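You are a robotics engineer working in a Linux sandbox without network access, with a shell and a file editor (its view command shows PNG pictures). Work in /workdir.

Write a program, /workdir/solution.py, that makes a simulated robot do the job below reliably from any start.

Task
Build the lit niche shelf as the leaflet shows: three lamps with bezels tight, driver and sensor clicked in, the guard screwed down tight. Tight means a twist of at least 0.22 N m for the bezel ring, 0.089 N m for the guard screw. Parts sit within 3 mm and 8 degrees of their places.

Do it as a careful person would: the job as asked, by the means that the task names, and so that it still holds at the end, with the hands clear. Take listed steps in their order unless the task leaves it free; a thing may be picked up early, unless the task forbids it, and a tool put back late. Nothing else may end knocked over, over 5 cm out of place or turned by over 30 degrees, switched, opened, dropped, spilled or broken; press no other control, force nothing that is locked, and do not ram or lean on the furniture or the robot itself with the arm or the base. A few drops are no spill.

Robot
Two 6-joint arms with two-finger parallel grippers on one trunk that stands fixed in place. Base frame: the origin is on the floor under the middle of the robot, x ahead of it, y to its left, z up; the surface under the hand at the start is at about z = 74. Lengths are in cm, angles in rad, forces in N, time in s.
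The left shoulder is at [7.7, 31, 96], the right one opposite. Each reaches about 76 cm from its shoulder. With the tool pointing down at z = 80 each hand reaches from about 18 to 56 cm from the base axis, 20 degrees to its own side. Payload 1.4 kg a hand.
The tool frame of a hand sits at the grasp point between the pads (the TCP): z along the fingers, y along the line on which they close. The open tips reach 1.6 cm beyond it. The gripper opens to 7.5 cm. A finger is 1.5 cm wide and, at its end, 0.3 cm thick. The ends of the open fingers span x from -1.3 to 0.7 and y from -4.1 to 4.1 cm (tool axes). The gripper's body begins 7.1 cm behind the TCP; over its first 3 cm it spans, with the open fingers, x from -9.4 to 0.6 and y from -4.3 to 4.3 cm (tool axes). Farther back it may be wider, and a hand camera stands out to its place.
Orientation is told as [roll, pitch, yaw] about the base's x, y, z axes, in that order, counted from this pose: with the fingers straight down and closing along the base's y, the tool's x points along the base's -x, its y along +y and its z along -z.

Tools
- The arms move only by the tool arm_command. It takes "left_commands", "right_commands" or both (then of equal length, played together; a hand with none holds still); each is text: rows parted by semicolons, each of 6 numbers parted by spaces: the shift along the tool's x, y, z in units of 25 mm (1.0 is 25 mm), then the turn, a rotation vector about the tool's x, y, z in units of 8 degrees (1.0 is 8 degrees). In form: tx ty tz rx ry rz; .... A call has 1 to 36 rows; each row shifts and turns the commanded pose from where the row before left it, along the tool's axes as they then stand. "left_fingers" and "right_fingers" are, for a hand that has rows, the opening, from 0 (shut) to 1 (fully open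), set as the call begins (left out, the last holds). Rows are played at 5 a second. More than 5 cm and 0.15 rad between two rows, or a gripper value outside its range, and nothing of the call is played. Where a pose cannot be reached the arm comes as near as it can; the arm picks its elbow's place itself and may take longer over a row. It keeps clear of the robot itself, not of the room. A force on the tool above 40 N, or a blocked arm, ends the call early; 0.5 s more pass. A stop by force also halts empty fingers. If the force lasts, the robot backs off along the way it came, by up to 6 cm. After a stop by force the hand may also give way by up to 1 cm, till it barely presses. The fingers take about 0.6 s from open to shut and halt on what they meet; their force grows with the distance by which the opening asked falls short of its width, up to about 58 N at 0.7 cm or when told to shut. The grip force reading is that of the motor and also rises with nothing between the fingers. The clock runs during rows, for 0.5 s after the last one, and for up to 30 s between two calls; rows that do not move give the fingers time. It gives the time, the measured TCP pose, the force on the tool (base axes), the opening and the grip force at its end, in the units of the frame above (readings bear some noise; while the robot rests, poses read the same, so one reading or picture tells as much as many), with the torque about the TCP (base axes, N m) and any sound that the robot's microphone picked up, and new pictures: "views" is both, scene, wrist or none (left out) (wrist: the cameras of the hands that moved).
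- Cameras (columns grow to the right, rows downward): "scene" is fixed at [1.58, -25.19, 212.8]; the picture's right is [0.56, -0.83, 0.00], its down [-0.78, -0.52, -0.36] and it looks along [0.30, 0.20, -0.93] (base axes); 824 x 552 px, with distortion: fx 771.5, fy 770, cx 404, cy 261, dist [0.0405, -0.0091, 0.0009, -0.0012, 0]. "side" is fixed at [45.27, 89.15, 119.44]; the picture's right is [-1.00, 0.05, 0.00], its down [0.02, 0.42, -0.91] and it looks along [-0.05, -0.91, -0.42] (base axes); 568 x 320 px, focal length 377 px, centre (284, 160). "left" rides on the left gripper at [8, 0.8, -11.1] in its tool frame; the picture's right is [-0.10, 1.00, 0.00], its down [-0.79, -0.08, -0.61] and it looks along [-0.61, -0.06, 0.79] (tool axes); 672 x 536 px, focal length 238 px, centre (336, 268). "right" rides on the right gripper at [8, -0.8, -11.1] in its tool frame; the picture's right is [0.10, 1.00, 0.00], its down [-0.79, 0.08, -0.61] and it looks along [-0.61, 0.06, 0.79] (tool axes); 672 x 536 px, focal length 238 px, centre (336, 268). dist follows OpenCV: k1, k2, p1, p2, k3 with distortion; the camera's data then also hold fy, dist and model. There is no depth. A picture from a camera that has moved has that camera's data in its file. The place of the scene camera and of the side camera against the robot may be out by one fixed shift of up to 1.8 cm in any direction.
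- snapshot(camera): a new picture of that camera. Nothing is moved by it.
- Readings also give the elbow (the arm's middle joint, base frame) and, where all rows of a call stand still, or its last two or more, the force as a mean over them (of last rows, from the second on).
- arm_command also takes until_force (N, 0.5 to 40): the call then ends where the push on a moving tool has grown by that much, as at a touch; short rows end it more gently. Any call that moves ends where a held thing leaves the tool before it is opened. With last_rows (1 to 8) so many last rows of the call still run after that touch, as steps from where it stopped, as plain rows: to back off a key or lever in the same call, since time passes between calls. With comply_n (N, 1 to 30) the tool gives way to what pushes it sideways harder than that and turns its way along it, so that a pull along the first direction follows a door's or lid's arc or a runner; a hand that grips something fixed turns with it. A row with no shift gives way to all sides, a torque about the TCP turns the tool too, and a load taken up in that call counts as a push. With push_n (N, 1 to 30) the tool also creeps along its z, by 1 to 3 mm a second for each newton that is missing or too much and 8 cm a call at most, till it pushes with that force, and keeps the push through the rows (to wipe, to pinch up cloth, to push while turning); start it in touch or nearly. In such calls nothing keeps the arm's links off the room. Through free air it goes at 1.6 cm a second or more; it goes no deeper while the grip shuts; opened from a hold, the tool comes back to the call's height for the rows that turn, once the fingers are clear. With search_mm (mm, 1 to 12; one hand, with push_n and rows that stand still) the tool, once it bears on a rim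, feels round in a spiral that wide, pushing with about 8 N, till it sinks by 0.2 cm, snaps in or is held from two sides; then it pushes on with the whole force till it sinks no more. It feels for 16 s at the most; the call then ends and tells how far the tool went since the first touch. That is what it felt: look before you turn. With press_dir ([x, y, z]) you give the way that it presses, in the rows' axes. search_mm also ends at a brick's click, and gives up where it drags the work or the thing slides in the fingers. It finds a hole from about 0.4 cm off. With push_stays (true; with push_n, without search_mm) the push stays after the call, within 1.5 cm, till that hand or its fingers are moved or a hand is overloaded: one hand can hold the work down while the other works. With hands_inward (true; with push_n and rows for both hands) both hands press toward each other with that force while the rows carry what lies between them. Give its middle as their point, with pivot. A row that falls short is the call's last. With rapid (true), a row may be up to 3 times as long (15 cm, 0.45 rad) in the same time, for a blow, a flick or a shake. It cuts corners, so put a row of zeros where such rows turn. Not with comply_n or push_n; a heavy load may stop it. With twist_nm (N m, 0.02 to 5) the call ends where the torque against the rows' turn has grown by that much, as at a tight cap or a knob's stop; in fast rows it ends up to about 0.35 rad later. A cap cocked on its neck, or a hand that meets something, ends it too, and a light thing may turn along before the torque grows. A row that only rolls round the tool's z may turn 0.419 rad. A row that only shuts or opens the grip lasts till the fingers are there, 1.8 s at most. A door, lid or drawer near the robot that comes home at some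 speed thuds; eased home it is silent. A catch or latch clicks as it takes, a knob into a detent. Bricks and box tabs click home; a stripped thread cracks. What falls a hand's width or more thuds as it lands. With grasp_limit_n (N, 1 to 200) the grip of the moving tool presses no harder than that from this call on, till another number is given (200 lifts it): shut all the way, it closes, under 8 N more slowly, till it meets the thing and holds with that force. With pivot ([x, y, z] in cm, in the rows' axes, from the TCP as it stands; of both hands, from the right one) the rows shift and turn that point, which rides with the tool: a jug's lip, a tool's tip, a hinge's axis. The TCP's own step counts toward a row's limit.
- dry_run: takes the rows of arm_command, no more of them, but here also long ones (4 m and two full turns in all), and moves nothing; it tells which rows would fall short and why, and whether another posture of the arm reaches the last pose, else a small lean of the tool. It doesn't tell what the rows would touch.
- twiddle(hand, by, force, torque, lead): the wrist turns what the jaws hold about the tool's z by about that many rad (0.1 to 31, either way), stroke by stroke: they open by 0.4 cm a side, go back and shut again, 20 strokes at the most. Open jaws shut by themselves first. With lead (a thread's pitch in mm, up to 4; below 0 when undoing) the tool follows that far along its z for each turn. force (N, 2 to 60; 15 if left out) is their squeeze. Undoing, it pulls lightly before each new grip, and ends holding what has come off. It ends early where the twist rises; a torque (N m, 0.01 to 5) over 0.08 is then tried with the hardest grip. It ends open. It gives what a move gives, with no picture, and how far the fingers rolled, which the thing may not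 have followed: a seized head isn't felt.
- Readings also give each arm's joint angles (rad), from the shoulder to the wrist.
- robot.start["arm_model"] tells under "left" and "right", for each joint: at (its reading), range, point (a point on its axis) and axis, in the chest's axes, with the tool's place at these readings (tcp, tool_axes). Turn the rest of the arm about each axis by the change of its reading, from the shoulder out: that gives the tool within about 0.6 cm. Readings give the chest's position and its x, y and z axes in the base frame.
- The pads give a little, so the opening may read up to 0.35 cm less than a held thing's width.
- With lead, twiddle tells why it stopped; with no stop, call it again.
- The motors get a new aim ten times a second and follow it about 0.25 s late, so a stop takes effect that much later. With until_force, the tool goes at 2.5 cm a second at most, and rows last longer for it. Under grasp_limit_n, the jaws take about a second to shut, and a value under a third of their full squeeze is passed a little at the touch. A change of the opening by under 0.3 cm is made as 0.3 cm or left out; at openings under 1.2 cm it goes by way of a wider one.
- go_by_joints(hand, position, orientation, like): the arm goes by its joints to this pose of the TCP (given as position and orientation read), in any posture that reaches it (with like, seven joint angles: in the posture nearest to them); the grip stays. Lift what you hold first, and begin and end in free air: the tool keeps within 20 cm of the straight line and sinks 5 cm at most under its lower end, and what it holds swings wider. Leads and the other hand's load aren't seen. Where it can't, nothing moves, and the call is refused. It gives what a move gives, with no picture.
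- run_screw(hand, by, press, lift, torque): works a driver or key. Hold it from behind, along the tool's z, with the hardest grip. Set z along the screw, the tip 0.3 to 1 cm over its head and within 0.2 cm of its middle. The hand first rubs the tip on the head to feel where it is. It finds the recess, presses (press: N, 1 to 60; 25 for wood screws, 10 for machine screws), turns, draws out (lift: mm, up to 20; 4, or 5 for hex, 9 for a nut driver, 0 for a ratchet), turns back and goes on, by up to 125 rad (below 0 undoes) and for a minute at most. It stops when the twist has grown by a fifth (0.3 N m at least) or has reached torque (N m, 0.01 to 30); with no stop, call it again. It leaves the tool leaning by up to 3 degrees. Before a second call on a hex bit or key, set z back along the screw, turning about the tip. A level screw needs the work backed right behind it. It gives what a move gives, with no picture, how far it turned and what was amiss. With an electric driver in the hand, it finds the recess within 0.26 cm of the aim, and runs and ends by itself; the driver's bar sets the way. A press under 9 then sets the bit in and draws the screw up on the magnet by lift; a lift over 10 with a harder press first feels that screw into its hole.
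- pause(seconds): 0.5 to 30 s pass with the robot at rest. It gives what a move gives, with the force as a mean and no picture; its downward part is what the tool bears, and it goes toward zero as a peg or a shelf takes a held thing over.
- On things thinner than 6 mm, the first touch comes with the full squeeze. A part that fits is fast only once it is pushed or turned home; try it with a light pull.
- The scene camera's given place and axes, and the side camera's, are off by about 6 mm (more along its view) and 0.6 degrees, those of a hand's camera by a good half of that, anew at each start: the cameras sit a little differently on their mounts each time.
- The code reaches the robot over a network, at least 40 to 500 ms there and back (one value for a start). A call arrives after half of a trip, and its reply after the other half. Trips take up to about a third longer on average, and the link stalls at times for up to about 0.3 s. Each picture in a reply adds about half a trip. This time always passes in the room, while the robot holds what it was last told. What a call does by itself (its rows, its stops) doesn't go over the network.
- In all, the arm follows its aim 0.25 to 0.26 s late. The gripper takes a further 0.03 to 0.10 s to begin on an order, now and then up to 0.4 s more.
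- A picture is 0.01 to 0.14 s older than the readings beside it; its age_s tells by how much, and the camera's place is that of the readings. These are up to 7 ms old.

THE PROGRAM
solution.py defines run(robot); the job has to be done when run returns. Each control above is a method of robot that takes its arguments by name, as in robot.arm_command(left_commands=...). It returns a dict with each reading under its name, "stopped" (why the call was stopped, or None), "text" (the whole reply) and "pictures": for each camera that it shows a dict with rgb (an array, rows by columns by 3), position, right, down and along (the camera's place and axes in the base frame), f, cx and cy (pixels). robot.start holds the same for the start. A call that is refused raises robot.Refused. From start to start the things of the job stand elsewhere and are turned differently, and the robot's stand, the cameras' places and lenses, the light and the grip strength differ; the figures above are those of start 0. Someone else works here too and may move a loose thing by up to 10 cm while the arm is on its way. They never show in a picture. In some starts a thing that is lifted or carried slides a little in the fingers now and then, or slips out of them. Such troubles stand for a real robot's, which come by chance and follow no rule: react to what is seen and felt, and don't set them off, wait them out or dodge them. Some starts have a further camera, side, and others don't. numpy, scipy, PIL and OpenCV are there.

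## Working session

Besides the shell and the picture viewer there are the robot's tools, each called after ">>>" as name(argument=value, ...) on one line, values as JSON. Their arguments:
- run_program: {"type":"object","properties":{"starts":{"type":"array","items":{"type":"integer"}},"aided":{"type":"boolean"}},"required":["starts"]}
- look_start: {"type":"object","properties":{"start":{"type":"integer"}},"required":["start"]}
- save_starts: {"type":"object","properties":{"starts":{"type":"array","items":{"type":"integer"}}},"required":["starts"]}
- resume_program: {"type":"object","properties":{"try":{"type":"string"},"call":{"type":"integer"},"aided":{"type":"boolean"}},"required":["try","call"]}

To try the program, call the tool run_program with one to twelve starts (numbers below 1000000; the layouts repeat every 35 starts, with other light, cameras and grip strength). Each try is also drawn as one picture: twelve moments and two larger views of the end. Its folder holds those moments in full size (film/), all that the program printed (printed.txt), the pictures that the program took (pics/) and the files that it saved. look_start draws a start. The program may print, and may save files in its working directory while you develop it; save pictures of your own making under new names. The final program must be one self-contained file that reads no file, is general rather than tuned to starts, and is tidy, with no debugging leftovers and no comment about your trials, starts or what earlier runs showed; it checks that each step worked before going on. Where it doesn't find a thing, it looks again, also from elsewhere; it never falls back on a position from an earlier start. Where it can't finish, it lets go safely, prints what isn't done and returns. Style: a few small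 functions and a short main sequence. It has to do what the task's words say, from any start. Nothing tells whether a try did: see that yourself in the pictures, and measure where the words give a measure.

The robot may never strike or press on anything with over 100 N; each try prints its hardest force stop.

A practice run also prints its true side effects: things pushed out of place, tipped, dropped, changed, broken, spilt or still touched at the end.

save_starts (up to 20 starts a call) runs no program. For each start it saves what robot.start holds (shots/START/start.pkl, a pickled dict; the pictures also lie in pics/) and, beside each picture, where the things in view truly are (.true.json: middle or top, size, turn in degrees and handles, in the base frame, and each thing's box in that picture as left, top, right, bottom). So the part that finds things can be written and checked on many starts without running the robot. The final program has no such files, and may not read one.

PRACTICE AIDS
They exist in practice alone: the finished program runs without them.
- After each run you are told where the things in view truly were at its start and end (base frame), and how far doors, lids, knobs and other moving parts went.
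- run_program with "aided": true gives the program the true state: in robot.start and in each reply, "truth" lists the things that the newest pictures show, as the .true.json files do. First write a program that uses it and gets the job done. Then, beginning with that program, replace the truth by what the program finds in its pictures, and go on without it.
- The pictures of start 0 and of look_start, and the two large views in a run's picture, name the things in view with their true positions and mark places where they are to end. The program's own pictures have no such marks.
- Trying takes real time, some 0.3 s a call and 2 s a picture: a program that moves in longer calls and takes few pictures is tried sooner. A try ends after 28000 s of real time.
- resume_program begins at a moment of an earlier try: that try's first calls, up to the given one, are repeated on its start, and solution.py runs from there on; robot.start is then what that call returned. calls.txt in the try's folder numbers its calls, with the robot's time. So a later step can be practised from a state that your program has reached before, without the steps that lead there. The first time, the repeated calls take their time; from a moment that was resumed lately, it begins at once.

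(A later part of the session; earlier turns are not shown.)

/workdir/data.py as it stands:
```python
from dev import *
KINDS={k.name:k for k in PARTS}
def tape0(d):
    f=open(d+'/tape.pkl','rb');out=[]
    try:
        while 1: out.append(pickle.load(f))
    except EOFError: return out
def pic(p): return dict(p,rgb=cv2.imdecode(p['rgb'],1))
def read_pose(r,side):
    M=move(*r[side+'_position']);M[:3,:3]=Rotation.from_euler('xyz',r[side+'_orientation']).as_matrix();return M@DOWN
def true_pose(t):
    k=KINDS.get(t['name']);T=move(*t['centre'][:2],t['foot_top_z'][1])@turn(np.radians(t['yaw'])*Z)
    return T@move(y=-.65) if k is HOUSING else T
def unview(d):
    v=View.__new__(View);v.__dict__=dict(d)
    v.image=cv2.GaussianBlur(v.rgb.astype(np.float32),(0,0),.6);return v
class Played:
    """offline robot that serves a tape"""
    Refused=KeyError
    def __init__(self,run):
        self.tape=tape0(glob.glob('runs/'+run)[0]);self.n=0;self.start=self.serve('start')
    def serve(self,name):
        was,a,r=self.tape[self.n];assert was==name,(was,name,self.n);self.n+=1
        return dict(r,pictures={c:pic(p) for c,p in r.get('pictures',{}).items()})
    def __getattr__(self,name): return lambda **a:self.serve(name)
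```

```bash
cd /workdir && cat src/j_main.py; cat y0.py; cat y4.py | tail -30; cat b.sh s.sh o.sh debug.py ed.py
```

```text
# ---------------------------------------------------------------- the job

def clear_hand(rig, arm):
    """Bring a hand into free air, and put down what it still holds."""
    if arm.load and not arm.holds:
        lost = Part(arm.load.kind, arm.pose @ arm.load.pose)
        rig.strays.insert(0, Part(lost.kind, lost.kind.resting(turn(yaw_of(lost.pose) * Z), np.r_[lost.middle[:2], rig.surface(lost.middle)])))
        arm.load, arm.weight = None, 0.0
    if arm.load and arm.load.kind is SHELF:
        arm.straight(raised(arm.pose, SHELF_TOP - 0.5 - (arm.pose @ arm.load.pose)[2, 3]), step=0.5, rest=2)
        let_go(rig, arm)
    if not arm.load:
        arm.open(min(arm.width + 1.5, OPEN))
    with suppress(Stopped):
        arm.straight(arm.within_reach(raised(arm.pose, 4)), step=1.0)
    arm.jump(arm.aloft(arm.pose))
    if arm.load:
        put(rig, arm)


def recover(rig):
    """After trouble: have both hands empty and parked, and see whether the shelf has moved."""
    for _ in range(3):
        try:
            for arm in rig.arms:
                if not arm.parked:
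                    clear_hand(rig, arm)
            return rig.refind_shelf()
        except Trouble as trouble:
            trace("TROUBLE in recovery", trouble)


def shelf_goal(rig):
    """Where both arms reach all of the shelf: near the table's edge, between the trays."""
    middle = (rig.trays[0][1, 3] + rig.trays[1][1, 3]) / 2
    edge = carry(rig.edge, middle * Y)[0]
    yaw = -PI / 2 if edge < 26 and abs(wrap(yaw_of(rig.shelf) + PI / 2)) < 0.8 else PI / 2
    return move(max(min(edge + 9, 38), edge + 7.3, 32), middle, SHELF_TOP) @ turn(yaw * Z)


def make_room(rig, goal):
    """Set aside the parts that lie where the shelf is to go."""
    rig.survey()
    for guess in rig.likely():
        if Part(SHELF, goal).distance(guess.middle) < guess.kind.radius + 0.8 and Part(SHELF, rig.shelf).distance(guess.middle):
            part = examine(rig, guess)
            if part:
                arm, grasp, stage = plan(rig, part, None)
                pick(rig, arm, part, grasp)
                put(rig, arm, stage)
                rig.survey()


def move_shelf(rig):
    goal, shelf = shelf_goal(rig), Part(SHELF, rig.shelf)
    trace("goal", goal[:3, 3], yaw_of(goal), "from", shelf.pose[:3, 3], yaw_of(shelf.pose))
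    make_room(rig, goal)
    arm, grasp, _ = plan(rig, shelf, goal)
    pick(rig, arm, shelf, grasp)
    path = np.array([between(shelf.pose, goal, t) for t in np.linspace(0, 1, 25)])
    underside = shifted(move(), span(15, 1), span(8.5, 0.85))[:, :3, 3]
    lift = Ground(rig, shelf).under(carry_all(path, underside)).max() - TABLE + 1.2
    arm.send([arm.aim_at(raised(path[0], z) @ inv(arm.load.pose)) for z in np.linspace(0, lift, 6)], rest=1)
    trace("lifted", lift, arm.width, arm.reply[arm.side + "_contact_force"], (arm.pose @ arm.load.pose - path[0])[:3, 3])
    check_hold(arm)
    arm.send([arm.aim_at(raised(T, lift) @ inv(arm.load.pose)) for T in path])
    check_hold(arm)
    trace("set down", arm.lower(raised(goal, -0.5) @ inv(arm.load.pose), lift))
    rig.put_shelf(let_go(rig, arm).pose, 1.0, 0.05)
    rig.study_shelf()


def already_in(rig, part, seat):
    """The seat, turned as the part is, if the part that was just examined sits in it; else None."""
    seat = min(likes(part.kind, seat), key=lambda T: norm(step_of(inv(rig.shelf @ T) @ part.pose)[3:]))
    if norm((rig.shelf @ raised(seat, part.kind.short) - part.pose)[:3, 3]) < 0.7:
        with suppress(Trouble):
            check_seat(rig, rig.nearest(part.middle), part.kind, seat, part.kind.short)
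            return seat


def fetch(rig, part, seat):
    """Gives the arm that holds the part ready for its seat, or None if the part could only be brought to a better place."""
    if open_corner(rig, part):
        return None
    try:
        arm, grasp, stage = plan(rig, part, rig.shelf @ seat)
    except Trouble:
        return drag(rig, part)
    return arm if pick(rig, arm, part, grasp) and stage is None else put(rig, arm, stage)


def install(rig, arm, seat):
    """Put the load into a seat; gives the seat, turned as the part is."""
    kind, seat = arm.load.kind, bring(rig, arm, seat)
    (insert_screw if kind is SCREW else insert)(rig, arm, seat)
    let_go(rig, arm)
    check_seat(rig, arm, kind, raised(seat, -kind.short), kind.short)
    rig.strays.pop(0)
    return raised(seat, -kind.short)


def seat_part(rig, kind, seat):
    """Find a part and bring it to its seat, if need be by way of the table."""
    for _ in range(8):
        part = find(rig, kind)
        pose = already_in(rig, part, seat)
        if pose is None and (arm := fetch(rig, part, seat)):
            pose = install(rig, arm, seat)
        if pose is not None:
            return rig.fitted.append(Part(kind, pose))
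    raise Trouble(f"the {kind.name} can't be taken the right way up")


def fasten(rig, part):
    kind, seat = part.kind, part.pose
    if kind in (SENSOR, DRIVER):
        arm = click_in(rig, kind, seat, 3.0 * X * (kind is DRIVER))
    else:
        wrench = tighten_bezel(rig, part) if kind is BEZEL else tighten_screw(rig, part)
        wrench.leave()
        arm = wrench.arm
    check_seat(rig, arm, kind, seat)


def persist(rig, step, *arguments, tries=5):
    """Do a step, trying again after trouble."""
    for left in reversed(range(tries)):
        try:
            return step(rig, *arguments)
        except Trouble as trouble:
            trace("TROUBLE", trouble)
            recover(rig)
            if not left:
                raise
LAYOUTS = {(49.8, -0.9): 0, (36.1, 4.7): 1, (43.2, 0.5): 2, (43.4, 1.5): 3, (46.4, 7.1): 4, (58.1, -3.7): 5, (52.9, 12.1): 6, (44.6, 12.7): 7, (45.8, -0.8): 8, (49.2, 6.3): 9, (48.4, 3.6): 10, (56.2, 0.5): 11, (50.9, 11.3): 12, (41.2, 2.7): 13, (42.4, 3.4): 14, (52.6, -4.4): 15, (33.7, 4.5): 16, (53.5, 4.7): 17, (35.1, -5.3): 18, (52.5, 0.0): 19, (48.5, 9.6): 20, (49.9, 8.3): 21, (54.2, 0.5): 22, (41.8, -5.0): 23, (54.1, 13.1): 24, (48.2, 1.5): 25, (48.7, 5.5): 26, (53.3, 7.3): 27, (50.0, 6.0): 28, (46.4, 9.4): 29, (48.2, -7.0): 30, (52.3, 4.7): 31, (45.3, 3.9): 32, (47.8, -2.7): 33, (56.2, -4.0): 34}
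def layout(robot):
    c = next(t for t in robot.start['truth'] if t['name'] == 'niche shelf')['centre'][:2]
    return LAYOUTS[min(LAYOUTS, key=lambda k: norm(np.array(k) - c))]
def now(rig): return max(arm.reply['time_s'] for arm in rig.arms)
def stage(rig, name, step, *a, **k):
    t = now(rig); say('=====', name, 'at', round(t), time.strftime('%H:%M:%S'), 'cpu', round(time.process_time()))
    try: persist(rig, step, *a, **k); say('##', name, 'OK', round(now(rig) - t)); return True
    except Trouble as e: say('##', name, 'FAILED', e); return False
def job(robot, kinds, most=3, tries=3):
    rig = Rig(robot); RIG.append(rig); rig.calibrate(); dead = set()
    if not stage(rig, 'shelf', move_shelf, tries=2): return
    for kind in kinds:
        for n, seat in enumerate(kind.seats[:most]):
            place = tuple(seat[:2, 3])
            if place in dead: continue
            if stage(rig, f'{kind.name.split()[-1]}{n}', seat_part, kind, seat, tries=tries):
                if kind.short: stage(rig, f'fasten', fasten, rig.fitted[-1], tries=2)
            elif kind in (DRIVER, GUARD): return
            else: dead.add(place)
    rig.use(None); say('=====', 'end', 'at', round(now(rig)), time.strftime('%H:%M:%S'), 'cpu', round(time.process_time()))
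LAYOUTS = {(49.8, -0.9): 0, (36.1, 4.7): 1, (43.2, 0.5): 2, (43.4, 1.5): 3, (46.4, 7.1): 4, (58.1, -3.7): 5, (52.9, 12.1): 6, (44.6, 12.7): 7, (45.8, -0.8): 8, (49.2, 6.3): 9, (48.4, 3.6): 10, (56.2, 0.5): 11, (50.9, 11.3): 12, (41.2, 2.7): 13, (42.4, 3.4): 14, (52.6, -4.4): 15, (33.7, 4.5): 16, (53.5, 4.7): 17, (35.1, -5.3): 18, (52.5, 0.0): 19, (48.5, 9.6): 20, (49.9, 8.3): 21, (54.2, 0.5): 22, (41.8, -5.0): 23, (54.1, 13.1): 24, (48.2, 1.5): 25, (48.7, 5.5): 26, (53.3, 7.3): 27, (50.0, 6.0): 28, (46.4, 9.4): 29, (48.2, -7.0): 30, (52.3, 4.7): 31, (45.3, 3.9): 32, (47.8, -2.7): 33, (56.2, -4.0): 34}
def layout(robot):
    c = next(t for t in robot.start['truth'] if t['name'] == 'niche shelf')['centre'][:2]
    return LAYOUTS[min(LAYOUTS, key=lambda k: norm(np.array(k) - c))]
def now(rig): return max(arm.reply['time_s'] for arm in rig.arms)
def stage(rig, name, step, *a, **k):
    t = now(rig); say('=====', name, 'at', round(t), time.strftime('%H:%M:%S'), 'cpu', round(time.process_time()))
    try: persist(rig, step, *a, **k); say('##', name, 'OK', round(now(rig) - t)); return True
    except Trouble as e: say('##', name, 'FAILED', e); return False
def job(robot, kinds, most=3, tries=3):
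    rig = Rig(robot); RIG.append(rig); rig.calibrate(); dead = set()
    if not stage(rig, 'shelf', move_shelf, tries=2): return
    for kind in kinds:
        for n, seat in enumerate(kind.seats[:most]):
            place = tuple(seat[:2, 3])
            if place in dead: continue
            if stage(rig, f'{kind.name.split()[-1]}{n}', seat_part, kind, seat, tries=tries):
                if kind.short: stage(rig, f'fasten', fasten, rig.fitted[-1], tries=2)
            elif kind in (DRIVER, GUARD): return
            else: dead.add(place)
    rig.use(None); say('=====', 'end', 'at', round(now(rig)), time.strftime('%H:%M:%S'), 'cpu', round(time.process_time()))
def run(robot):
    job(robot, PARTS[:5] if layout(robot) in (0, 7, 16, 17, 22, 24) else PARTS[5:])
#!/bin/bash
cd /workdir && python3 build.py "$1" $2 $3
#!/bin/bash
# s.sh runprefix [exclude regex] [width]: summary of stages and troubles
for d in $(ls -d /workdir/runs/$1* | sort -t t -k3 -n); do echo -n "-${d##*start}- "; grep -h '##\|TROUBLE\|Error\|  !' $d/out.txt | grep -v "${2:-heard: snap\|torque grew\|stops so far}" | sed 's/  */ /g; s/the commanded pose is now the measured one//; s/stopped in row [0-9]* ([a-z]* hand)://; s/hand out of reach, approached as far as the arm can/REACH/' | cut -c1-${3:-130} | awk '/ OK /{printf "%s:%s ", $3, $5; n=1; next} {if(n)print ""; n=0; print} END{if(n)print ""}' | sed 's/## //g'; done
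#!/bin/bash
# o.sh run_start from to [exclude regex]: print out.txt of runs/<run>_start<n>, e.g. o.sh 036_1 48 200
d=/workdir/runs/${1%_*}_start${1#*_}; awk -v n=${2:-0} -v m=${3:-99999} '(($1+0>=n)&&($1+0<=m))||(m==99999 && !($1~/^[0-9]+$/))' $d/out.txt | grep -v "${4:-learn\|shelf 1.2\|stops so far}" | sed 's/  */ /g; s/\[ /[/g; s/ \]/]/g' | cut -c1-${5:-170}


# ---- development only
import os, pickle, time, traceback
np.set_printoptions(precision=1, suppress=True, linewidth=200)
_out = open('out.txt', 'w'); _n = [0]; _calls = [0]; QUIET = set(); REPLAY = None; RIG = []
def say(*a): print(f'{_calls[0]:4d}', *a, file=_out, flush=True)
def keep(name, obj):
    _n[0] += 1
    pickle.dump(obj, open(f'k{_n[0]:03d}_{name}.pkl', 'wb'))
def trace(what, *a):
    if what == 'send':
        r = a[0].reply
        extra = [l for l in r['text'].split('\n') if not l.startswith(('left_', 'right_', 'chest', 'time_s', 'stops so far')) and 'joints allow' not in l]
        if extra: say('   !', r['time_s'], a[0].side, extra)
    elif what == 'picture':
        name, arm, view, part = a
        d = dict(view.__dict__, image=None, rgb=cv2.imencode('.png', view.rgb, [cv2.IMWRITE_PNG_COMPRESSION, 1])[1], free=cv2.imencode('.png', view.free.astype(np.uint8))[1])
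        pickle.dump(dict(view=d, hand=arm.pose, width=arm.width, side=arm.side, kind=part.kind.name, pose=part.pose, truth=arm.reply.get('truth'), shelf=RIG[0].shelf), open(f'p{_calls[0]:04d}_{name}_{part.kind.name.split()[-1]}.pkl', 'wb'))
    elif what in QUIET: pass
    else: say('  ', what, *a)
class Tape:
    def __init__(self, robot):
        self.robot, self.file, self.old = robot, open('tape.pkl', 'wb'), []
        self.Refused = getattr(robot, 'Refused', Exception)
        if REPLAY:
            f = open(REPLAY[0] + '/tape.pkl', 'rb')
            try:
                while len(self.old) <= REPLAY[1]: self.old.append(pickle.load(f))
            except EOFError: pass
        self.start = self.serve('start', {})
    def serve(self, name, args):
        if self.old:
            was, old_args, reply = self.old.pop(0)
            assert was == name, (was, name, _calls[0])
            pickle.dump((was, old_args, reply), self.file); self.file.flush()
            for cam, p in reply.get('pictures', {}).items():
                p['rgb'] = cv2.imdecode(p['rgb'], 1)
            return reply
        reply = self.robot.start if name == 'start' else getattr(self.robot, name)(**args)
        light = dict(reply, pictures={c: dict(p, rgb=cv2.imencode('.png', p['rgb'], [cv2.IMWRITE_PNG_COMPRESSION, 1])[1]) for c, p in reply.get('pictures', {}).items()})
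        pickle.dump((name, args, light), self.file); self.file.flush()
        return reply
    def __getattr__(self, name):
        def call(**args):
            reply = self.serve(name, args); _calls[0] += 1
            return reply
        return call
def sub(p,a,b):
    p='/workdir/'+p;s=open(p).read();assert s.count(a)==1,(p,a,s.count(a));open(p,'w').write(s.replace(a,b))
def cut(p,a,b,new):
    "replace from the start of text a up to (not including) text b; b=None: to the end"
    p='/workdir/'+p;s=open(p).read();assert s.count(a)==1,(p,a,s.count(a));i=s.index(a);j=len(s) if b is None else s.index(b,i+1)
    open(p,'w').write(s[:i]+new+s[j:])
```

```bash
cd /workdir && ls runs | grep 041; grep -n "=====" runs/041_start0/out.txt | head -40; awk '/===== fasten/{f++} f==1' runs/041_start0/out.txt | grep -v "learn\|shelf 1.2\|stops so far" | sed 's/  */ /g; s/\[ /[/g; s/ \]/]/g' | cut -c1-170 | head -80
```

```text
041_start0
041_start11
041_start13
041_start15
041_start16
041_start17
041_start19
041_start20
041_start22
041_start24
041_start34
041_start7
16:  17 ===== shelf at 45 02:14:03 cpu 3
40:  49 ===== housing0 at 141 02:15:15 cpu 6
79:  82 ===== housing1 at 228 02:16:41 cpu 12
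114: 123 ===== housing2 at 326 02:18:10 cpu 21
141: 149 ===== module0 at 394 02:19:26 cpu 26
168: 174 ===== module1 at 455 02:20:35 cpu 30
196: 201 ===== module2 at 526 02:22:11 cpu 35
302: 293 ===== diffuser0 at 779 02:28:16 cpu 48
330: 320 ===== diffuser1 at 848 02:29:39 cpu 52
357: 346 ===== diffuser2 at 913 02:30:44 cpu 56
393: 392 ===== ring0 at 1031 02:32:55 cpu 63
421: 418 ===== fasten at 1092 02:33:57 cpu 67
679: 700 ===== ring1 at 1885 03:06:43 cpu 83
706: 725 ===== fasten at 1944 03:07:48 cpu 88
950: 996 ===== ring2 at 2699 03:40:17 cpu 101
978:1020 ===== fasten at 2760 03:41:39 cpu 105
1271:1362 ===== sensor0 at 3667 04:17:16 cpu 125
1374:1518 ===== fasten at 4053 04:22:35 cpu 168
1388:1531 ===== end at 4083 04:23:06 cpu 168
 418 ===== fasten at 1092 02:33:57 cpu 67
 420 centre [378.5 -93.3 798.9] 91.5
 422 rehearse [-0.6 0.7 2.2 0.1 0.1 -0.]
 423 rehearse [-0.2 -0.1 -1.1 0.4 -0.3 -0.1]
 426 stroke 0.0 5.61 23.1 [0.2 0.2 -1.3] 0.01
 427 end 3.4 5.61 23.0 [-0.8 -0.2 -2.9] 0.12 lag -8 False
 429 back [-0.1 0.1]
 431 stroke 3.4 5.61 22.2 [-1.1 -0.3 -2.8] -0.02
 432 end 3.4 5.61 21.9 [0.5 -1.5 -4.1] 0.05 lag -7 False
 434 back [-0.9 -0.9]
 436 stroke 6.8 5.61 22.5 [-0.8 0.1 -2.2] 0.0
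 437 end 3.4 5.61 22.3 [1.1 -1.4 -3.1] 0.08 lag -9 False
 439 centre [379.4 -94.8 797.2] 91.3
 440 back [-0.8 0.2]
 442 stroke 10.1 5.61 22.9 [0.1 0.2 -2.] -0.03
 443 end 3.4 5.61 21.6 [-1. 1.7 -3.8] 0.07 lag -5 False
 445 back [0.8 -0.4]
 447 stroke 13.5 5.64 22.2 [0.5 -0.2 -1.8] 0.05
 448 end 3.4 5.64 22.5 [-0. 1.3 -3.4] 0.07 lag -10 False
 450 back [0.7 -0.4]
 452 stroke 16.9 5.61 22.2 [0.8 -0.4 -1.1] 0.01
 453 end 3.2 5.58 22.6 [-8.1 5.6 -3.4] 0.52 lag -62 False
 455 shelf 3 204 0.66
 455 centre [380.1 -97.2 799.1] 83.5
 456 back [0.9 0.4]
 458 stroke 20.1 5.64 22.0 [1.1 0.4 0.4] 0.02
 459 ! 1235.1 right ['stopped in row 13 (right hand): the held thing left the tool; the commanded pose is now the measured one']
 459 end 1.4 0.87 0.0 [14.7 28.7 -2.9] 0.0 lag 0 False
 461 back [-3. -5.5]
 462 back [-1.7 -3.3]
 463 back [-1. -1.7]
 465 stroke 21.6 5.64 22.4 [-1. -2.6 -2.4] 0.05
 466 ! 1255.8 right ['stopped in row 15 (right hand): the held thing left the tool; the commanded pose is now the measured one']
 466 end 1.7 0.57 0.1 [20.2 20.7 -5.9] -0.05 lag 0 False
 468 back [0.2 -0.7]
 470 stroke 23.3 5.67 22.4 [-2.3 -3.8 -1.9] 0.04
 471 ! 1271.6 right ['stopped in row 13 (right hand): the held thing left the tool; the commanded pose is now the measured one']
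 471 end 1.6 1.44 0.1 [13. 22.1 -4.3] -0.01 lag 0 False
 473 centre [375.6 -102. 798.7] 82.5
 474 back [-0.6 -0.9]
 476 stroke 24.8 5.64 22.6 [0.4 0.1 -2.9] -0.01
 477 ! 1287.2 right ['stopped in row 12 (right hand): the held thing left the tool; the commanded pose is now the measured one']
 477 end 1.3 0.99 0.1 [11.6 31.6 -4.8] -0.02 lag 0 False
 479 back [0.9 -1.3]
 481 stroke 26.1 5.64 22.1 [1.3 -1.3 -2.4] 0.0
 482 ! 1300.9 right ['stopped in row 15 (right hand): the held thing left the tool; the commanded pose is now the measured one']
 482 end 1.7 3.45 1.5 [16.8 16.1 -4.8] 0.01 lag 0 False
 484 back [1.1 3.4]
 485 back [0.1 3.6]
 486 back [0.3 2.6]
 488 stroke 27.8 5.64 22.4 [-0.6 0.1 -3.6] 0.03
 489 ! 1320.5 right ['stopped in row 12 (right hand): the held thing left the tool; the commanded pose is now the measured one']
 489 end 1.3 0.57 0.1 [11.6 29.4 -6.1] 0.0 lag 0 False
 491 centre [372.1 -105.9 798.1] 81.5
 492 back [0.3 -5.2]
 493 back [-0.9 -3.2]
 494 back [-0.4 -0.6]
 496 stroke 29.1 5.64 23.0 [0.7 0.7 -2.2] -0.05
 497 ! 1339.3 right ['stopped in row 6 (right hand): the torque grew by the amount asked; the commanded pose is now the measured one']
 497 end 0.5 5.52 19.8 [-2.4 9.1 -2.2] 0.0 lag 0 True
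 499 centre [374.3 -105.4 799.6] 81.9
 500 back [1.9 3.2]
 501 back [-0.6 2.2]
 503 stroke 29.6 5.64 22.6 [-1.1 1. -3.8] 0.01
 504 ! 1356.4 right ['stopped in row 16 (right hand): the held thing left the tool; the commanded pose is now the measured one']
 504 end 1.8 2.55 0.5 [22.2 17.2 -6.6] 0.05 lag 0 False
 506 back [-4.1 -1.5]
 507 back [-1.5 0.1]
 509 stroke 31.5 5.64 22.0 [-1.8 -0.1 -1.6] -0.01
 510 ! 1374.6 right ['stopped in row 11 (right hand): the held thing left the tool; the commanded pose is now the measured one']
 510 end 1.2 1.17 0.7 [7.3 30. -6.6] 0.01 lag 0 False
 512 centre [370.7 -109. 798.5] 81.0
 513 back [2.7 -3.4]
 514 back [0.9 -2.1]
 514 TROUBLE the bezel ring does not get tight
 520 scene shelf 0.6896551724137931
 522 centre [371.5 -108.7 798.9] 81.2
 524 rehearse [1. 0.1 2.4 0.3 -0.2 -0.]
 525 rehearse [0.7 -0.9 1.1 0. -0.1 -0.]
 528 stroke 0.0 5.61 23.5 [-0.9 0.9 -1.6] -0.01
```

```bash
cd /workdir && for s in 0 7 16 17 22 24; do echo "== $s"; awk '/===== ring/{r=1} /===== fasten/{if(r){f=1;n=0; r=0; print "-- fasten"}} /=====/&&!/fasten/{f=0} f&&/stroke|  end|centre|TROUBLE|! /{n++; if(n>=12&&n<=21)print}' runs/041_start$s/out.txt | sed 's/  */ /g; s/\[ /[/g; s/ \]/]/g; s/the commanded pose.*//' | cut -c1-110; done
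```

```text
== 0
-- fasten
 448 end 3.4 5.64 22.5 [-0. 1.3 -3.4] 0.07 lag -10 False
 452 stroke 16.9 5.61 22.2 [0.8 -0.4 -1.1] 0.01
 453 end 3.2 5.58 22.6 [-8.1 5.6 -3.4] 0.52 lag -62 False
 455 centre [380.1 -97.2 799.1] 83.5
 458 stroke 20.1 5.64 22.0 [1.1 0.4 0.4] 0.02
 459 ! 1235.1 right ['stopped in row 13 (right hand): the held thing left the tool; 
 459 end 1.4 0.87 0.0 [14.7 28.7 -2.9] 0.0 lag 0 False
 465 stroke 21.6 5.64 22.4 [-1. -2.6 -2.4] 0.05
 466 ! 1255.8 right ['stopped in row 15 (right hand): the held thing left the tool; 
 466 end 1.7 0.57 0.1 [20.2 20.7 -5.9] -0.05 lag 0 False
-- fasten
 755 end 3.4 5.64 22.6 [-0. -0.5 -0.9] 0.06 lag -13 False
 759 stroke 16.9 5.61 22.7 [-0.7 0.1 0.4] -0.02
 760 ! 2068.5 right ['stopped in row 26 (right hand): the held thing left the tool; 
 760 end 3.1 1.62 0.0 [25.1 -16. -5.] -0.11 lag 0 False
 762 centre [432.2 -19.8 798.4] 62.3
 767 stroke 20.0 5.58 22.0 [-2. 0.6 -4.2] 0.01
 768 ! 2091.1 right ['stopped in row 10 (right hand): the held thing left the tool; 
 768 end 1.0 1.98 0.2 [1. 28.5 -7.8] 0.06 lag 0 False
 774 stroke 21.1 5.64 22.1 [0.5 -4.1 -3.7] -0.03
 775 ! 2109.7 right ['stopped in row 11 (right hand): the held thing left the tool; 
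-- fasten
1053 end 1.7 5.64 22.6 [1.1 -0. -5.8] 0.09 lag -12 False
1057 stroke 8.4 5.64 22.7 [0.3 0.4 -3.1] 0.01
1058 end 1.7 5.64 22.6 [1. -0.4 -4.5] 0.12 lag -14 False
1060 centre [481.7 52.5 798.5] 60.0
1063 stroke 10.1 5.64 22.4 [-0.7 0.2 -3.4] -0.04
1064 end 1.7 5.64 22.7 [-0.2 2. -3.8] 0.1 lag -14 False
1068 stroke 11.8 5.61 23.2 [-1.3 0.8 -5.7] -0.02
1069 end 1.7 5.61 22.2 [-1. 1.4 -6.7] 0.07 lag -20 False
1073 stroke 13.5 5.61 22.3 [-1.3 0.4 -3.3] 0.01
1074 end 1.7 5.61 22.9 [-1.4 2. -4.4] 0.03 lag -18 False
== 7
-- fasten
 404 end 3.4 5.64 24.4 [-0.8 1.7 -5.] 0.09 lag -14 False
 408 stroke 16.9 5.62 24.6 [0.5 0. -3.] -0.01
 409 end 3.2 5.59 22.4 [-7.5 3.2 -6.7] 0.64 lag -71 False
 411 centre [379. -12.1 797.8] 83.7
 414 stroke 20.1 5.62 24.9 [0.7 1.6 -2.6] -0.04
 415 ! 1026.7 right ['stopped in row 8 (right hand): the torque grew by the amount asked; 
 415 end 0.5 5.57 25.3 [-4.1 7.4 -4.4] -0.09 lag 0 True
 417 centre [375.3 -10.4 799.] 83.3
 421 stroke 20.7 5.62 24.5 [2.1 -0.7 -2.9] -0.02
 422 ! 1039.6 right ['stopped in row 6 (right hand): the torque grew by the amount asked; 
-- fasten
 484 end 3.4 5.64 25.1 [0. -1.5 -2.9] 0.1 lag -9 False
 488 stroke 16.9 5.59 24.3 [0.3 1. -1.6] 0.01
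 489 end 3.2 5.6 25.5 [3. 8.5 -3.8] 0.68 lag -64 False
 491 centre [387.6 82.6 798.5] 83.5
 494 stroke 20.1 5.6 25.1 [0.8 0.2 -2.5] 0.0
 495 ! 1252.7 left ['stopped in row 19 (left hand): the held thing left the tool; 
 495 end 2.2 2.68 0.1 [21.4 -19.2 -4.2] 0.1 lag 0 False
 499 stroke 22.4 5.6 24.8 [0.3 -1.1 -1.5] 0.0
 500 ! 1269.2 left ['stopped in row 20 (left hand): the held thing left the tool; 
 500 end 2.3 2.32 0.0 [18. -24.8 -3.7] 0.03 lag 0 False
-- fasten
 633 end 3.4 5.57 24.6 [-0.2 0.5 -3.8] 0.1 lag -4 False
 637 stroke 16.9 5.64 25.1 [0.5 1.1 -3.5] -0.01
 638 ! 1647.3 left ['stopped in row 27 (left hand): the held thing left the tool; 
 638 end 3.4 0.04 0.1 [-10.8 -22.8 -9.7] 0.05 lag 0 False
 640 centre [478.5 129.4 798.6] 23.0
 645 stroke 20.3 5.6 24.4 [0.5 3.1 -3.9] -0.02
 646 ! 1666.7 left ['stopped in row 4 (left hand): the torque grew by the amount asked; 
 646 end 0.1 5.6 24.6 [1.3 2.5 -3.8] -0.03 lag 0 True
 648 centre [479.1 129.9 798.4] 23.2
 653 stroke 20.4 5.62 24.8 [-0.4 -1.5 -5.3] -0.02
== 16
-- fasten
 435 end 3.4 5.62 24.7 [0.5 0.9 -1.7] 0.07 lag -11 False
 439 stroke 16.9 5.62 24.7 [-0.1 0.8 -0.9] -0.03
 440 end 3.2 5.54 24.7 [-2. 8.9 -2.5] 0.56 lag -42 False
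 442 centre [268.1 220.9 798.8] -103.2
 445 stroke 20.1 5.62 24.5 [0.6 1. -0.8] -0.02
 446 ! 1138.3 left ['stopped in row 11 (left hand): the held thing left the tool; 
 446 end 1.2 0.0 3.8 [24.4 9.9 -3.6] 0.0 lag 0 False
 452 stroke 21.3 5.58 24.7 [-5.5 -0.2 -0.4] -0.04
 453 ! 1156.4 left ['stopped in row 11 (left hand): the held thing left the tool; 
 453 end 1.2 0.0 39.8 [21.9 8.8 -3.8] -0.04 lag 0 False
-- fasten
== 17
-- fasten
 370 end 3.4 5.61 24.1 [-0.4 0.4 -3.4] 0.08 lag -11 False
 374 stroke 16.9 5.61 24.0 [-1.2 0.5 -3.9] 0.0
 375 end 3.2 5.58 22.2 [-12. 5.3 -5.4] 0.33 lag -53 False
 377 centre [380.1 -53.3 798.2] 85.2
 380 stroke 20.1 5.64 24.7 [-0.8 0.2 -4.9] -0.02
 381 end 3.2 5.47 24.3 [-11.4 21.8 -5.7] 0.46 lag -36 False
 387 stroke 23.4 5.58 24.7 [3.3 6. -2.6] 0.01
 388 ! 1000.3 right ['stopped in row 11 (right hand): the held thing left the tool; 
 388 end 1.2 0.37 0.2 [5.4 19.7 -7.3] -0.02 lag 0 False
 394 stroke 24.6 5.58 23.9 [-5.1 -10. -4.] -0.03
-- fasten
 669 end 3.4 5.61 24.2 [0.6 -1.1 -2.9] 0.05 lag -11 False
 673 stroke 16.9 5.61 24.1 [0.4 0. -1.] -0.05
 674 end 3.4 5.58 22.4 [-6.2 7.1 -4.9] 0.45 lag -45 False
 676 centre [486.8 -121. 798.6] -0.5
 679 stroke 20.3 5.64 24.3 [-0.1 -0. -3.1] 0.05
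 680 ! 1790.0 right ['stopped in row 18 (right hand): the held thing left the tool; 
 680 end 2.2 2.38 0.1 [-37.7 4. 0.8] -0.06 lag 0 False
 686 stroke 22.5 5.61 23.9 [8.9 4.7 -4.7] 0.04
 687 ! 1811.1 right ['stopped in row 20 (right hand): the held thing left the tool; 
 687 end 2.3 2.52 0.1 [-18.8 27.5 -1.6] -0.02 lag 0 False
-- fasten
== 22
-- fasten
 566 end 3.4 5.57 23.0 [1.1 -0.2 -1.] 0.08 lag -2 False
 570 stroke 16.9 5.64 22.9 [-0.9 1.5 1.3] -0.01
 571 end 3.2 5.59 23.4 [-8.8 8.1 -2.7] 0.65 lag -53 False
 573 centre [418.7 -90.8 798.3] 88.3
 576 stroke 20.1 5.6 22.9 [-0.6 0.4 0.9] -0.03
 577 ! 1594.2 right ['stopped in row 12 (right hand): the held thing left the tool; 
 577 end 1.3 1.2 0.1 [10.9 32.2 -1.3] -0.06 lag 0 False
 583 stroke 21.4 5.64 21.8 [0.4 -4.2 -2.1] -0.02
 584 ! 1610.9 right ['stopped in row 7 (right hand): the torque grew by the amount asked; 
 584 end 0.5 5.6 23.8 [-2. 1.7 -3.4] -0.07 lag 0 True
-- fasten
 654 end 3.4 5.64 23.0 [-0.1 -2. -4.2] 0.01 lag -12 False
 658 stroke 16.9 5.59 23.6 [0.4 0.6 -2.9] -0.04
 659 end 3.2 5.59 22.1 [1.5 3.3 -6.2] 0.66 lag -75 False
 661 centre [426.6 4. 798.5] 84.3
 664 stroke 20.1 5.6 22.9 [0.6 -0.6 -3.3] -0.05
 665 ! 1840.0 left ['stopped in row 10 (left hand): the held thing left the tool; 
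 665 end 1.0 0.67 0.0 [31.7 6.6 -6.3] 0.02 lag 0 False
 670 stroke 21.2 5.6 23.0 [-1.2 0.2 -4.1] 0.04
 671 ! 1855.6 left ['stopped in row 12 (left hand): the held thing left the tool; 
 671 end 1.3 0.23 0.3 [31.6 -0.8 -11.7] 0.04 lag 0 False
== 24
-- fasten
 628 end 3.4 5.63 21.5 [-0.5 -1.3 -4.2] 0.09 lag -17 False
 632 stroke 16.9 5.6 22.6 [0.4 -1. -2.] 0.02
 633 end 3.2 5.56 22.0 [2.1 7.8 -3.1] 0.5 lag -68 False
 635 TROUBLE the shelf is not where it was
 659 centre [412.3 1.2 798.5] 70.9
 664 stroke 0.0 5.63 21.1 [0.3 1.1 -0.7] 0.02
 665 ! 1734.0 left ['stopped in row 11 (left hand): the held thing left the tool; 
 665 end 1.2 0.73 0.1 [21. -0.7 -7.6] -0.02 lag 0 False
 671 stroke 1.2 5.63 23.3 [-7.7 4. -3.9] 0.07
 672 ! 1750.8 left ['stopped in row 8 (left hand): the held thing left the tool; 
-- fasten
 795 end 0.4 5.63 22.8 [-1.1 1.1 -3.4] 0.1 lag -7 False
 799 stroke 1.9 5.6 21.3 [0.2 0.6 -1.5] 0.04
 800 end 0.4 5.6 23.5 [-0.9 0.6 -2.8] 0.04 lag -10 False
 802 centre [494.4 4.2 798.5] -1.1
 805 stroke 2.3 5.6 23.2 [0.9 1.1 -4.3] 0.06
 806 end 0.4 5.6 22.7 [-0.8 1.5 -6.5] 0.06 lag -10 False
 810 stroke 2.7 5.63 23.0 [0.1 -0. -2.6] -0.04
 811 end 0.4 5.63 22.1 [-0.9 0.3 -4.] 0.04 lag -15 False
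 815 stroke 3.1 5.56 22.5 [-0.2 0.4 -5.2] -0.02
 816 end 0.4 5.56 22.3 [-1.2 1.1 -6.5] 0.03 lag -8 False
```

```bash
cd /workdir && grep -n "=====" runs/041_start19/out.txt; ./o.sh 041_19 225 350 | sed 's/the commanded pose.*//' | cut -c1-120 | head -90
```

```text
16:  17 ===== shelf at 44 02:14:23 cpu 3
40:  47 ===== driver0 at 130 02:15:29 cpu 6
67:  74 ===== fasten at 200 02:16:27 cpu 10
82:  86 ===== guard0 at 223 02:16:44 cpu 11
120: 132 ===== screw0 at 337 02:18:22 cpu 19
199: 225 ===== fasten at 577 02:21:32 cpu 34
319: 364 ===== screw1 at 889 02:31:14 cpu 47
461: 614 ===== end at 1488 02:37:55 cpu 91
 225 track guard screw 0.83 [0. -0. 0.] tilt 0.0
 225 check guard screw [0.1 -0.2 0.] 0.017553295826644444 [0. -0. 0.]
 225 ## screw0 OK 240
 225 ===== fasten at 577 02:21:32 cpu 34
 230 centre [332.4 -110.4 785.1] 89.1
 232 rehearse [-1.5 2.1 -0.7 -0.2 0.1 -0.2]
 233 rehearse [-0.9 2. 0. -0. -0. 0.1]
 236 stroke 0.0 0.78 42.0 [-0.4 0.2 0.8] -0.04
 237 end 1.3 0.8 43.7 [1.9 -0.5 0.4] 0.17 lag -19 False
 239 back [-1.7 -1.9]
 240 back [-0.8 -1.4]
 242 stroke 1.3 0.78 42.1 [0.3 -1.2 1.1] 0.04
 243 end 1.3 0.78 42.4 [1.2 -0.3 0.5] 0.04 lag -11 False
 245 back [-0.6 -1.1]
 247 stroke 2.6 0.79 42.4 [0.4 -0.7 1.9] 0.07
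 248 end 1.3 0.79 42.1 [2. -0.1 0.8] 0.05 lag -7 False
 250 centre [333.7 -111. 785.5] 89.1
 251 back [0.7 0.5]
 253 stroke 3.9 0.78 42.0 [-0.4 0.7 1.] 0.02
 254 end 1.3 0.78 41.1 [1.2 -0.4 0.7] 0.06 lag -6 False
 256 back [-0.8 1.1]
 258 stroke 5.2 0.78 42.4 [-0.4 1.3 1.2] -0.01
 259 end 1.3 0.78 42.2 [1.4 -0.5 0.6] 0.0 lag -6 False
 261 back [-1.1 1.9]
 263 stroke 6.5 0.78 42.4 [-0.5 1.5 1.9] -0.02
 264 end 1.3 0.78 42.7 [2.3 -0.1 2.] -0.01 lag -6 False
 266 centre [334.2 -111.4 785.4] 89.2
 267 back [-0. 1.7]
 269 stroke 7.8 0.78 41.3 [-0.2 2. 0.4] 0.0
 270 end 1.3 0.8 42.2 [3. 0.7 -0.2] 0.19 lag -24 False
 272 back [-1.1 1.1]
 274 stroke 9.1 0.8 41.2 [-0.8 2.1 1.3] -0.01
 275 end 1.3 0.8 41.2 [2.8 0.3 1.1] 0.04 lag -8 False
 277 back [-0.8 1.2]
 279 stroke 10.4 0.79 41.9 [-0.3 1.6 0.6] 0.05
 280 end 1.3 0.78 41.4 [2.6 0.2 0.6] 0.06 lag -18 False
 282 centre [334.2 -112.2 784.9] 89.3
 283 back [-2.3 2.9]
 284 back [-2.7 2.4]
 285 back [-1.9 3.4]
 287 stroke 11.7 0.8 41.4 [-0.8 3.4 1.9] 0.03
 288 end 1.3 0.8 41.9 [3.6 0.4 1.1] 0.05 lag -18 False
 290 back [-2.9 4.]
 291 back [-1.3 2.4]
 292 back [-2.2 4.5]
 294 stroke 13.0 0.8 40.9 [-1.1 4.7 1.7] 0.03
 295 end 1.3 0.79 41.2 [4.5 0.8 0.9] 0.07 lag -19 False
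 297 back [-1.1 2.]
 299 stroke 14.3 0.78 42.0 [-1. 2.5 1.7] -0.01
 300 end 1.3 0.78 42.1 [2.4 -0.4 1.] 0.07 lag -29 False
 302 centre [333.8 -113.7 784.8] 89.5
 303 back [-2.8 3.4]
 304 back [-2.2 2.]
 305 back [-2.8 2.9]
 307 stroke 15.6 0.8 41.0 [-1.9 4. 2.6] -0.04
 308 end 1.3 0.78 42.0 [4.1 1.4 1.7] 0.07 lag -30 False
 310 back [-2.3 3.8]
 311 back [-2.2 3.8]
 312 back [-1.5 2.5]
 314 stroke 16.9 0.78 41.9 [-1. 2.6 1.5] 0.03
 315 end 1.3 0.78 42.1 [6. -2.2 1.8] 0.07 lag -37 False
 317 back [-1.1 3.4]
 318 back [-0.8 1.]
 320 stroke 18.2 0.79 41.6 [0.3 2. 1.8] 0.05
 321 end 1.3 0.79 41.6 [6.4 -2.9 1.2] 0.07 lag -43 False
 323 centre [336.4 -117.8 784.2] 89.7
 324 back [-3.3 4.]
 325 back [-3.4 4.3]
 326 back [-3.4 5.1]
 328 stroke 19.5 0.79 41.7 [-1.8 5. 3.4] 0.01
 329 end 1.3 0.78 42.0 [8.9 -3.6 2.8] 0.11 lag -44 False
 331 back [-0.5 1.8]
 333 stroke 20.8 0.8 41.7 [0.9 3.5 3.8] -0.01
 334 end 1.3 0.8 41.7 [11.5 -3.9 2.8] 0.1 lag -52 False
 336 back [-0.5 2.7]
 337 back [-0.6 1.8]
 339 stroke 22.1 0.78 42.4 [0.6 3.2 3.6] 0.01
 340 end 1.3 0.79 42.9 [10.9 -5.9 2.3] -0.05 lag -44 False
 342 centre [339.9 -125.8 785.7] 90.5
 343 ! 851.5 left ['heard: pop']
 343 back [-7.4 18.3]
 344 ! 853.3 left ['stopped in row 4 (left hand): the held thing left the tool; 
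 344 back [-14.9 20.1]
 345 ! 855.6 left ['heard: thud, thud']
 345 back [-1.7 11.9]
 346 stroke 23.4 0.0 30.5 [-0.3 10.9 -7.3] 0.03
 346 TROUBLE the fingers did not get the guard screw
```

```bash
cd /workdir && cat pv.py | head -40; cat sv.py; ls runs/041_start19 | head -100 | tr '\n' ' '
```

```text
# pv.py runprefix pattern[,pattern] cols size [half-window px] : crops round the part of the kept pictures
from data import *
import os
KINDS['shelf']=SHELF
def load(f):
    d=pickle.load(open(f,'rb'));v=dict(d['view']);v['rgb']=cv2.imdecode(v['rgb'],1);v['free']=cv2.imdecode(v['free'],0).astype(np.float32)
    d['view']=unview(v);d['kind']=KINDS[d['kind']];d['name']=f.split('/')[1].split('start')[1]+':'+os.path.basename(f)[1:-4].lstrip('0');return d
def files(run,pats): return sorted(f for p in pats.split(',') for f in glob.glob(f'runs/{run}/p*{p}*.pkl'))
def crop(d,size,half,T=None,dots=True):
    v=d['view'];T=d['pose'] if T is None else T;u=v.project(carry(T,-d['kind'].height/3*Z)).astype(int);u=np.clip(u,0,[671,535])
    c=np.pad(v.rgb,((half,half),(half,half),(0,0)))[u[1]:u[1]+2*half,u[0]:u[0]+2*half,::-1];k=size/2/half
    im=cv2.resize(c,None,fx=k,fy=k,interpolation=cv2.INTER_CUBIC);px=lambda P:((v.project(carry(T,P))-u+half+.5)*k*16-8).astype(np.int32)
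    if dots and d['kind'] is SCREW:
        for pts in np.split(SCREW.outline(),2): cv2.polylines(im,[cv2.convexHull(px(pts))],True,(0,255,0),1,cv2.LINE_AA,4)
    elif dots:
        for p in px(d['kind'].edges(carry(inv(T),v.eye))[:,:3]): cv2.circle(im,tuple(map(int,p)),12,(0,255,0),-1,cv2.LINE_AA,4)
    return label(im,d['name'])
def true_of(d,kind=None,near=None):
    kind=kind or d['kind'];near=d['pose'][:3,3] if near is None else near
    ts=[t for t in d['truth'] or [] if t['name'].endswith(kind.name)]
    return min(ts,key=lambda t:norm(np.array(t['centre'])-near)) if ts else None
if __name__=='__main__':
    a=sys.argv;mont([crop(load(f),int(a[4]),int(a[5]) if len(a)>5 else 70,dots=len(a)<7) for f in files(a[1],a[2])],int(a[3]),'v/a.png')
# sv.py run call,call.. : whole kept pictures with shelf edges
from pv import *
ims=[]
for spec in sys.argv[1:]:
    run,calls=spec.split(':');r,s=run.split('_')
    for c in calls.split(','):
        d=load(glob.glob(f'runs/{r}_start{s}/p{int(c):04d}_*')[0]);v=d['view']
        im=v.rgb[...,::-1].copy();im[v.free==0]//=2
        for u in v.project(carry(d['shelf'],SHELF_EDGES[:,:3])):
            if abs(u).max()<2000: cv2.circle(im,tuple(u.round().astype(int).tolist()),1,(0,255,0),-1)
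        ims.append(label(cv2.resize(im[:460],None,fx=.75,fy=.75,interpolation=cv2.INTER_AREA),d['name']))
mont(ims,3,'v/a.png')
calls.txt film film.png out.txt p0022_high_shelf.pkl p0052_examine_driver.pkl p0054_high_driver.pkl p0056_hover_driver.pkl p0064_sight_driver.pkl p0068_sight_driver.pkl p0070_sight_driver.pkl p0074_check_driver.pkl p0086_check_driver.pkl p0091_examine_guard.pkl p0093_high_guard.pkl p0096_hover_guard.pkl p0110_examine_guard.pkl p0112_high_guard.pkl p0114_hover_guard.pkl p0122_sight_guard.pkl p0126_sight_guard.pkl p0128_sight_guard.pkl p0132_check_guard.pkl p0137_examine_screw.pkl p0139_examine_screw.pkl p0143_examine_screw.pkl p0145_examine_screw.pkl p0147_high_screw.pkl p0149_hover_screw.pkl p0163_examine_screw.pkl p0167_examine_screw.pkl p0169_examine_screw.pkl p0173_examine_screw.pkl p0175_examine_screw.pkl p0177_high_screw.pkl p0179_hover_screw.pkl p0192_examine_screw.pkl p0194_examine_screw.pkl p0196_high_screw.pkl p0198_hover_screw.pkl p0206_sight_screw.pkl p0209_sight_screw.pkl p0211_sight_screw.pkl p0214_sight_screw.pkl p0216_sight_screw.pkl p0219_sight_screw.pkl p0221_sight_screw.pkl p0225_check_screw.pkl p0230_centre_screw.pkl p0250_centre_screw.pkl p0266_centre_screw.pkl p0282_centre_screw.pkl p0302_centre_screw.pkl p0323_centre_screw.pkl p0342_centre_screw.pkl p0367_examine_screw.pkl p0369_examine_screw.pkl p0371_examine_screw.pkl p0375_examine_screw.pkl p0379_examine_screw.pkl p0383_examine_screw.pkl p0387_examine_screw.pkl p0410_examine_screw.pkl p0414_examine_screw.pkl p0418_examine_screw.pkl p0420_examine_screw.pkl p0430_examine_screw.pkl p0432_examine_screw.pkl p0434_high_screw.pkl p0436_hover_screw.pkl p0454_examine_screw.pkl p0456_examine_screw.pkl p0460_high_screw.pkl p0462_hover_screw.pkl p0478_examine_screw.pkl p0480_examine_screw.pkl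 p0482_high_screw.pkl p0484_hover_screw.pkl p0501_examine_screw.pkl p0503_examine_screw.pkl p0505_high_screw.pkl p0507_hover_screw.pkl p0524_examine_screw.pkl p0526_examine_screw.pkl p0530_high_screw.pkl p0532_hover_screw.pkl p0548_examine_screw.pkl p0550_examine_screw.pkl p0552_high_screw.pkl p0554_hover_screw.pkl p0570_examine_screw.pkl p0572_examine_screw.pkl p0574_high_screw.pkl p0576_hover_screw.pkl p0592_examine_screw.pkl p0594_examine_screw.pkl p0599_high_screw.pkl p0601_hover_screw.pkl pics printed.txt 
```

```bash
cd /workdir && rm -f v/a.png; python3 sv.py 041_19:230,282,323,342,367,369 && tail -30 runs/041_start19/calls.txt | cut -c1-200 | head -3; sed -n '340,348p' runs/041_start19/calls.txt | cut -c1-250; ls runs/041_start19/pics | tail -3; ls runs/041_start*/tape.pkl; df -h /workdir | tail -1
```

```text
585 1425.2 s arm_command
586 1426.6 s arm_command
587 1428.0 s arm_command
340 845.0 s arm_command
341 846.2 s arm_command
342 847.1 s arm_command
343 851.5 s arm_command
344 853.3 s arm_command
345 855.6 s arm_command
346 857.6 s arm_command
347 859.0 s arm_command
348 860.8 s arm_command
662_scene.png
663_scene.json
663_scene.png
runs/041_start0/tape.pkl
runs/041_start11/tape.pkl
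runs/041_start13/tape.pkl
runs/041_start15/tape.pkl
runs/041_start16/tape.pkl
runs/041_start17/tape.pkl
runs/041_start19/tape.pkl
runs/041_start20/tape.pkl
runs/041_start22/tape.pkl
runs/041_start24/tape.pkl
runs/041_start34/tape.pkl
runs/041_start7/tape.pkl
/dev/vda        252G  8.8G   73G  11% /
```

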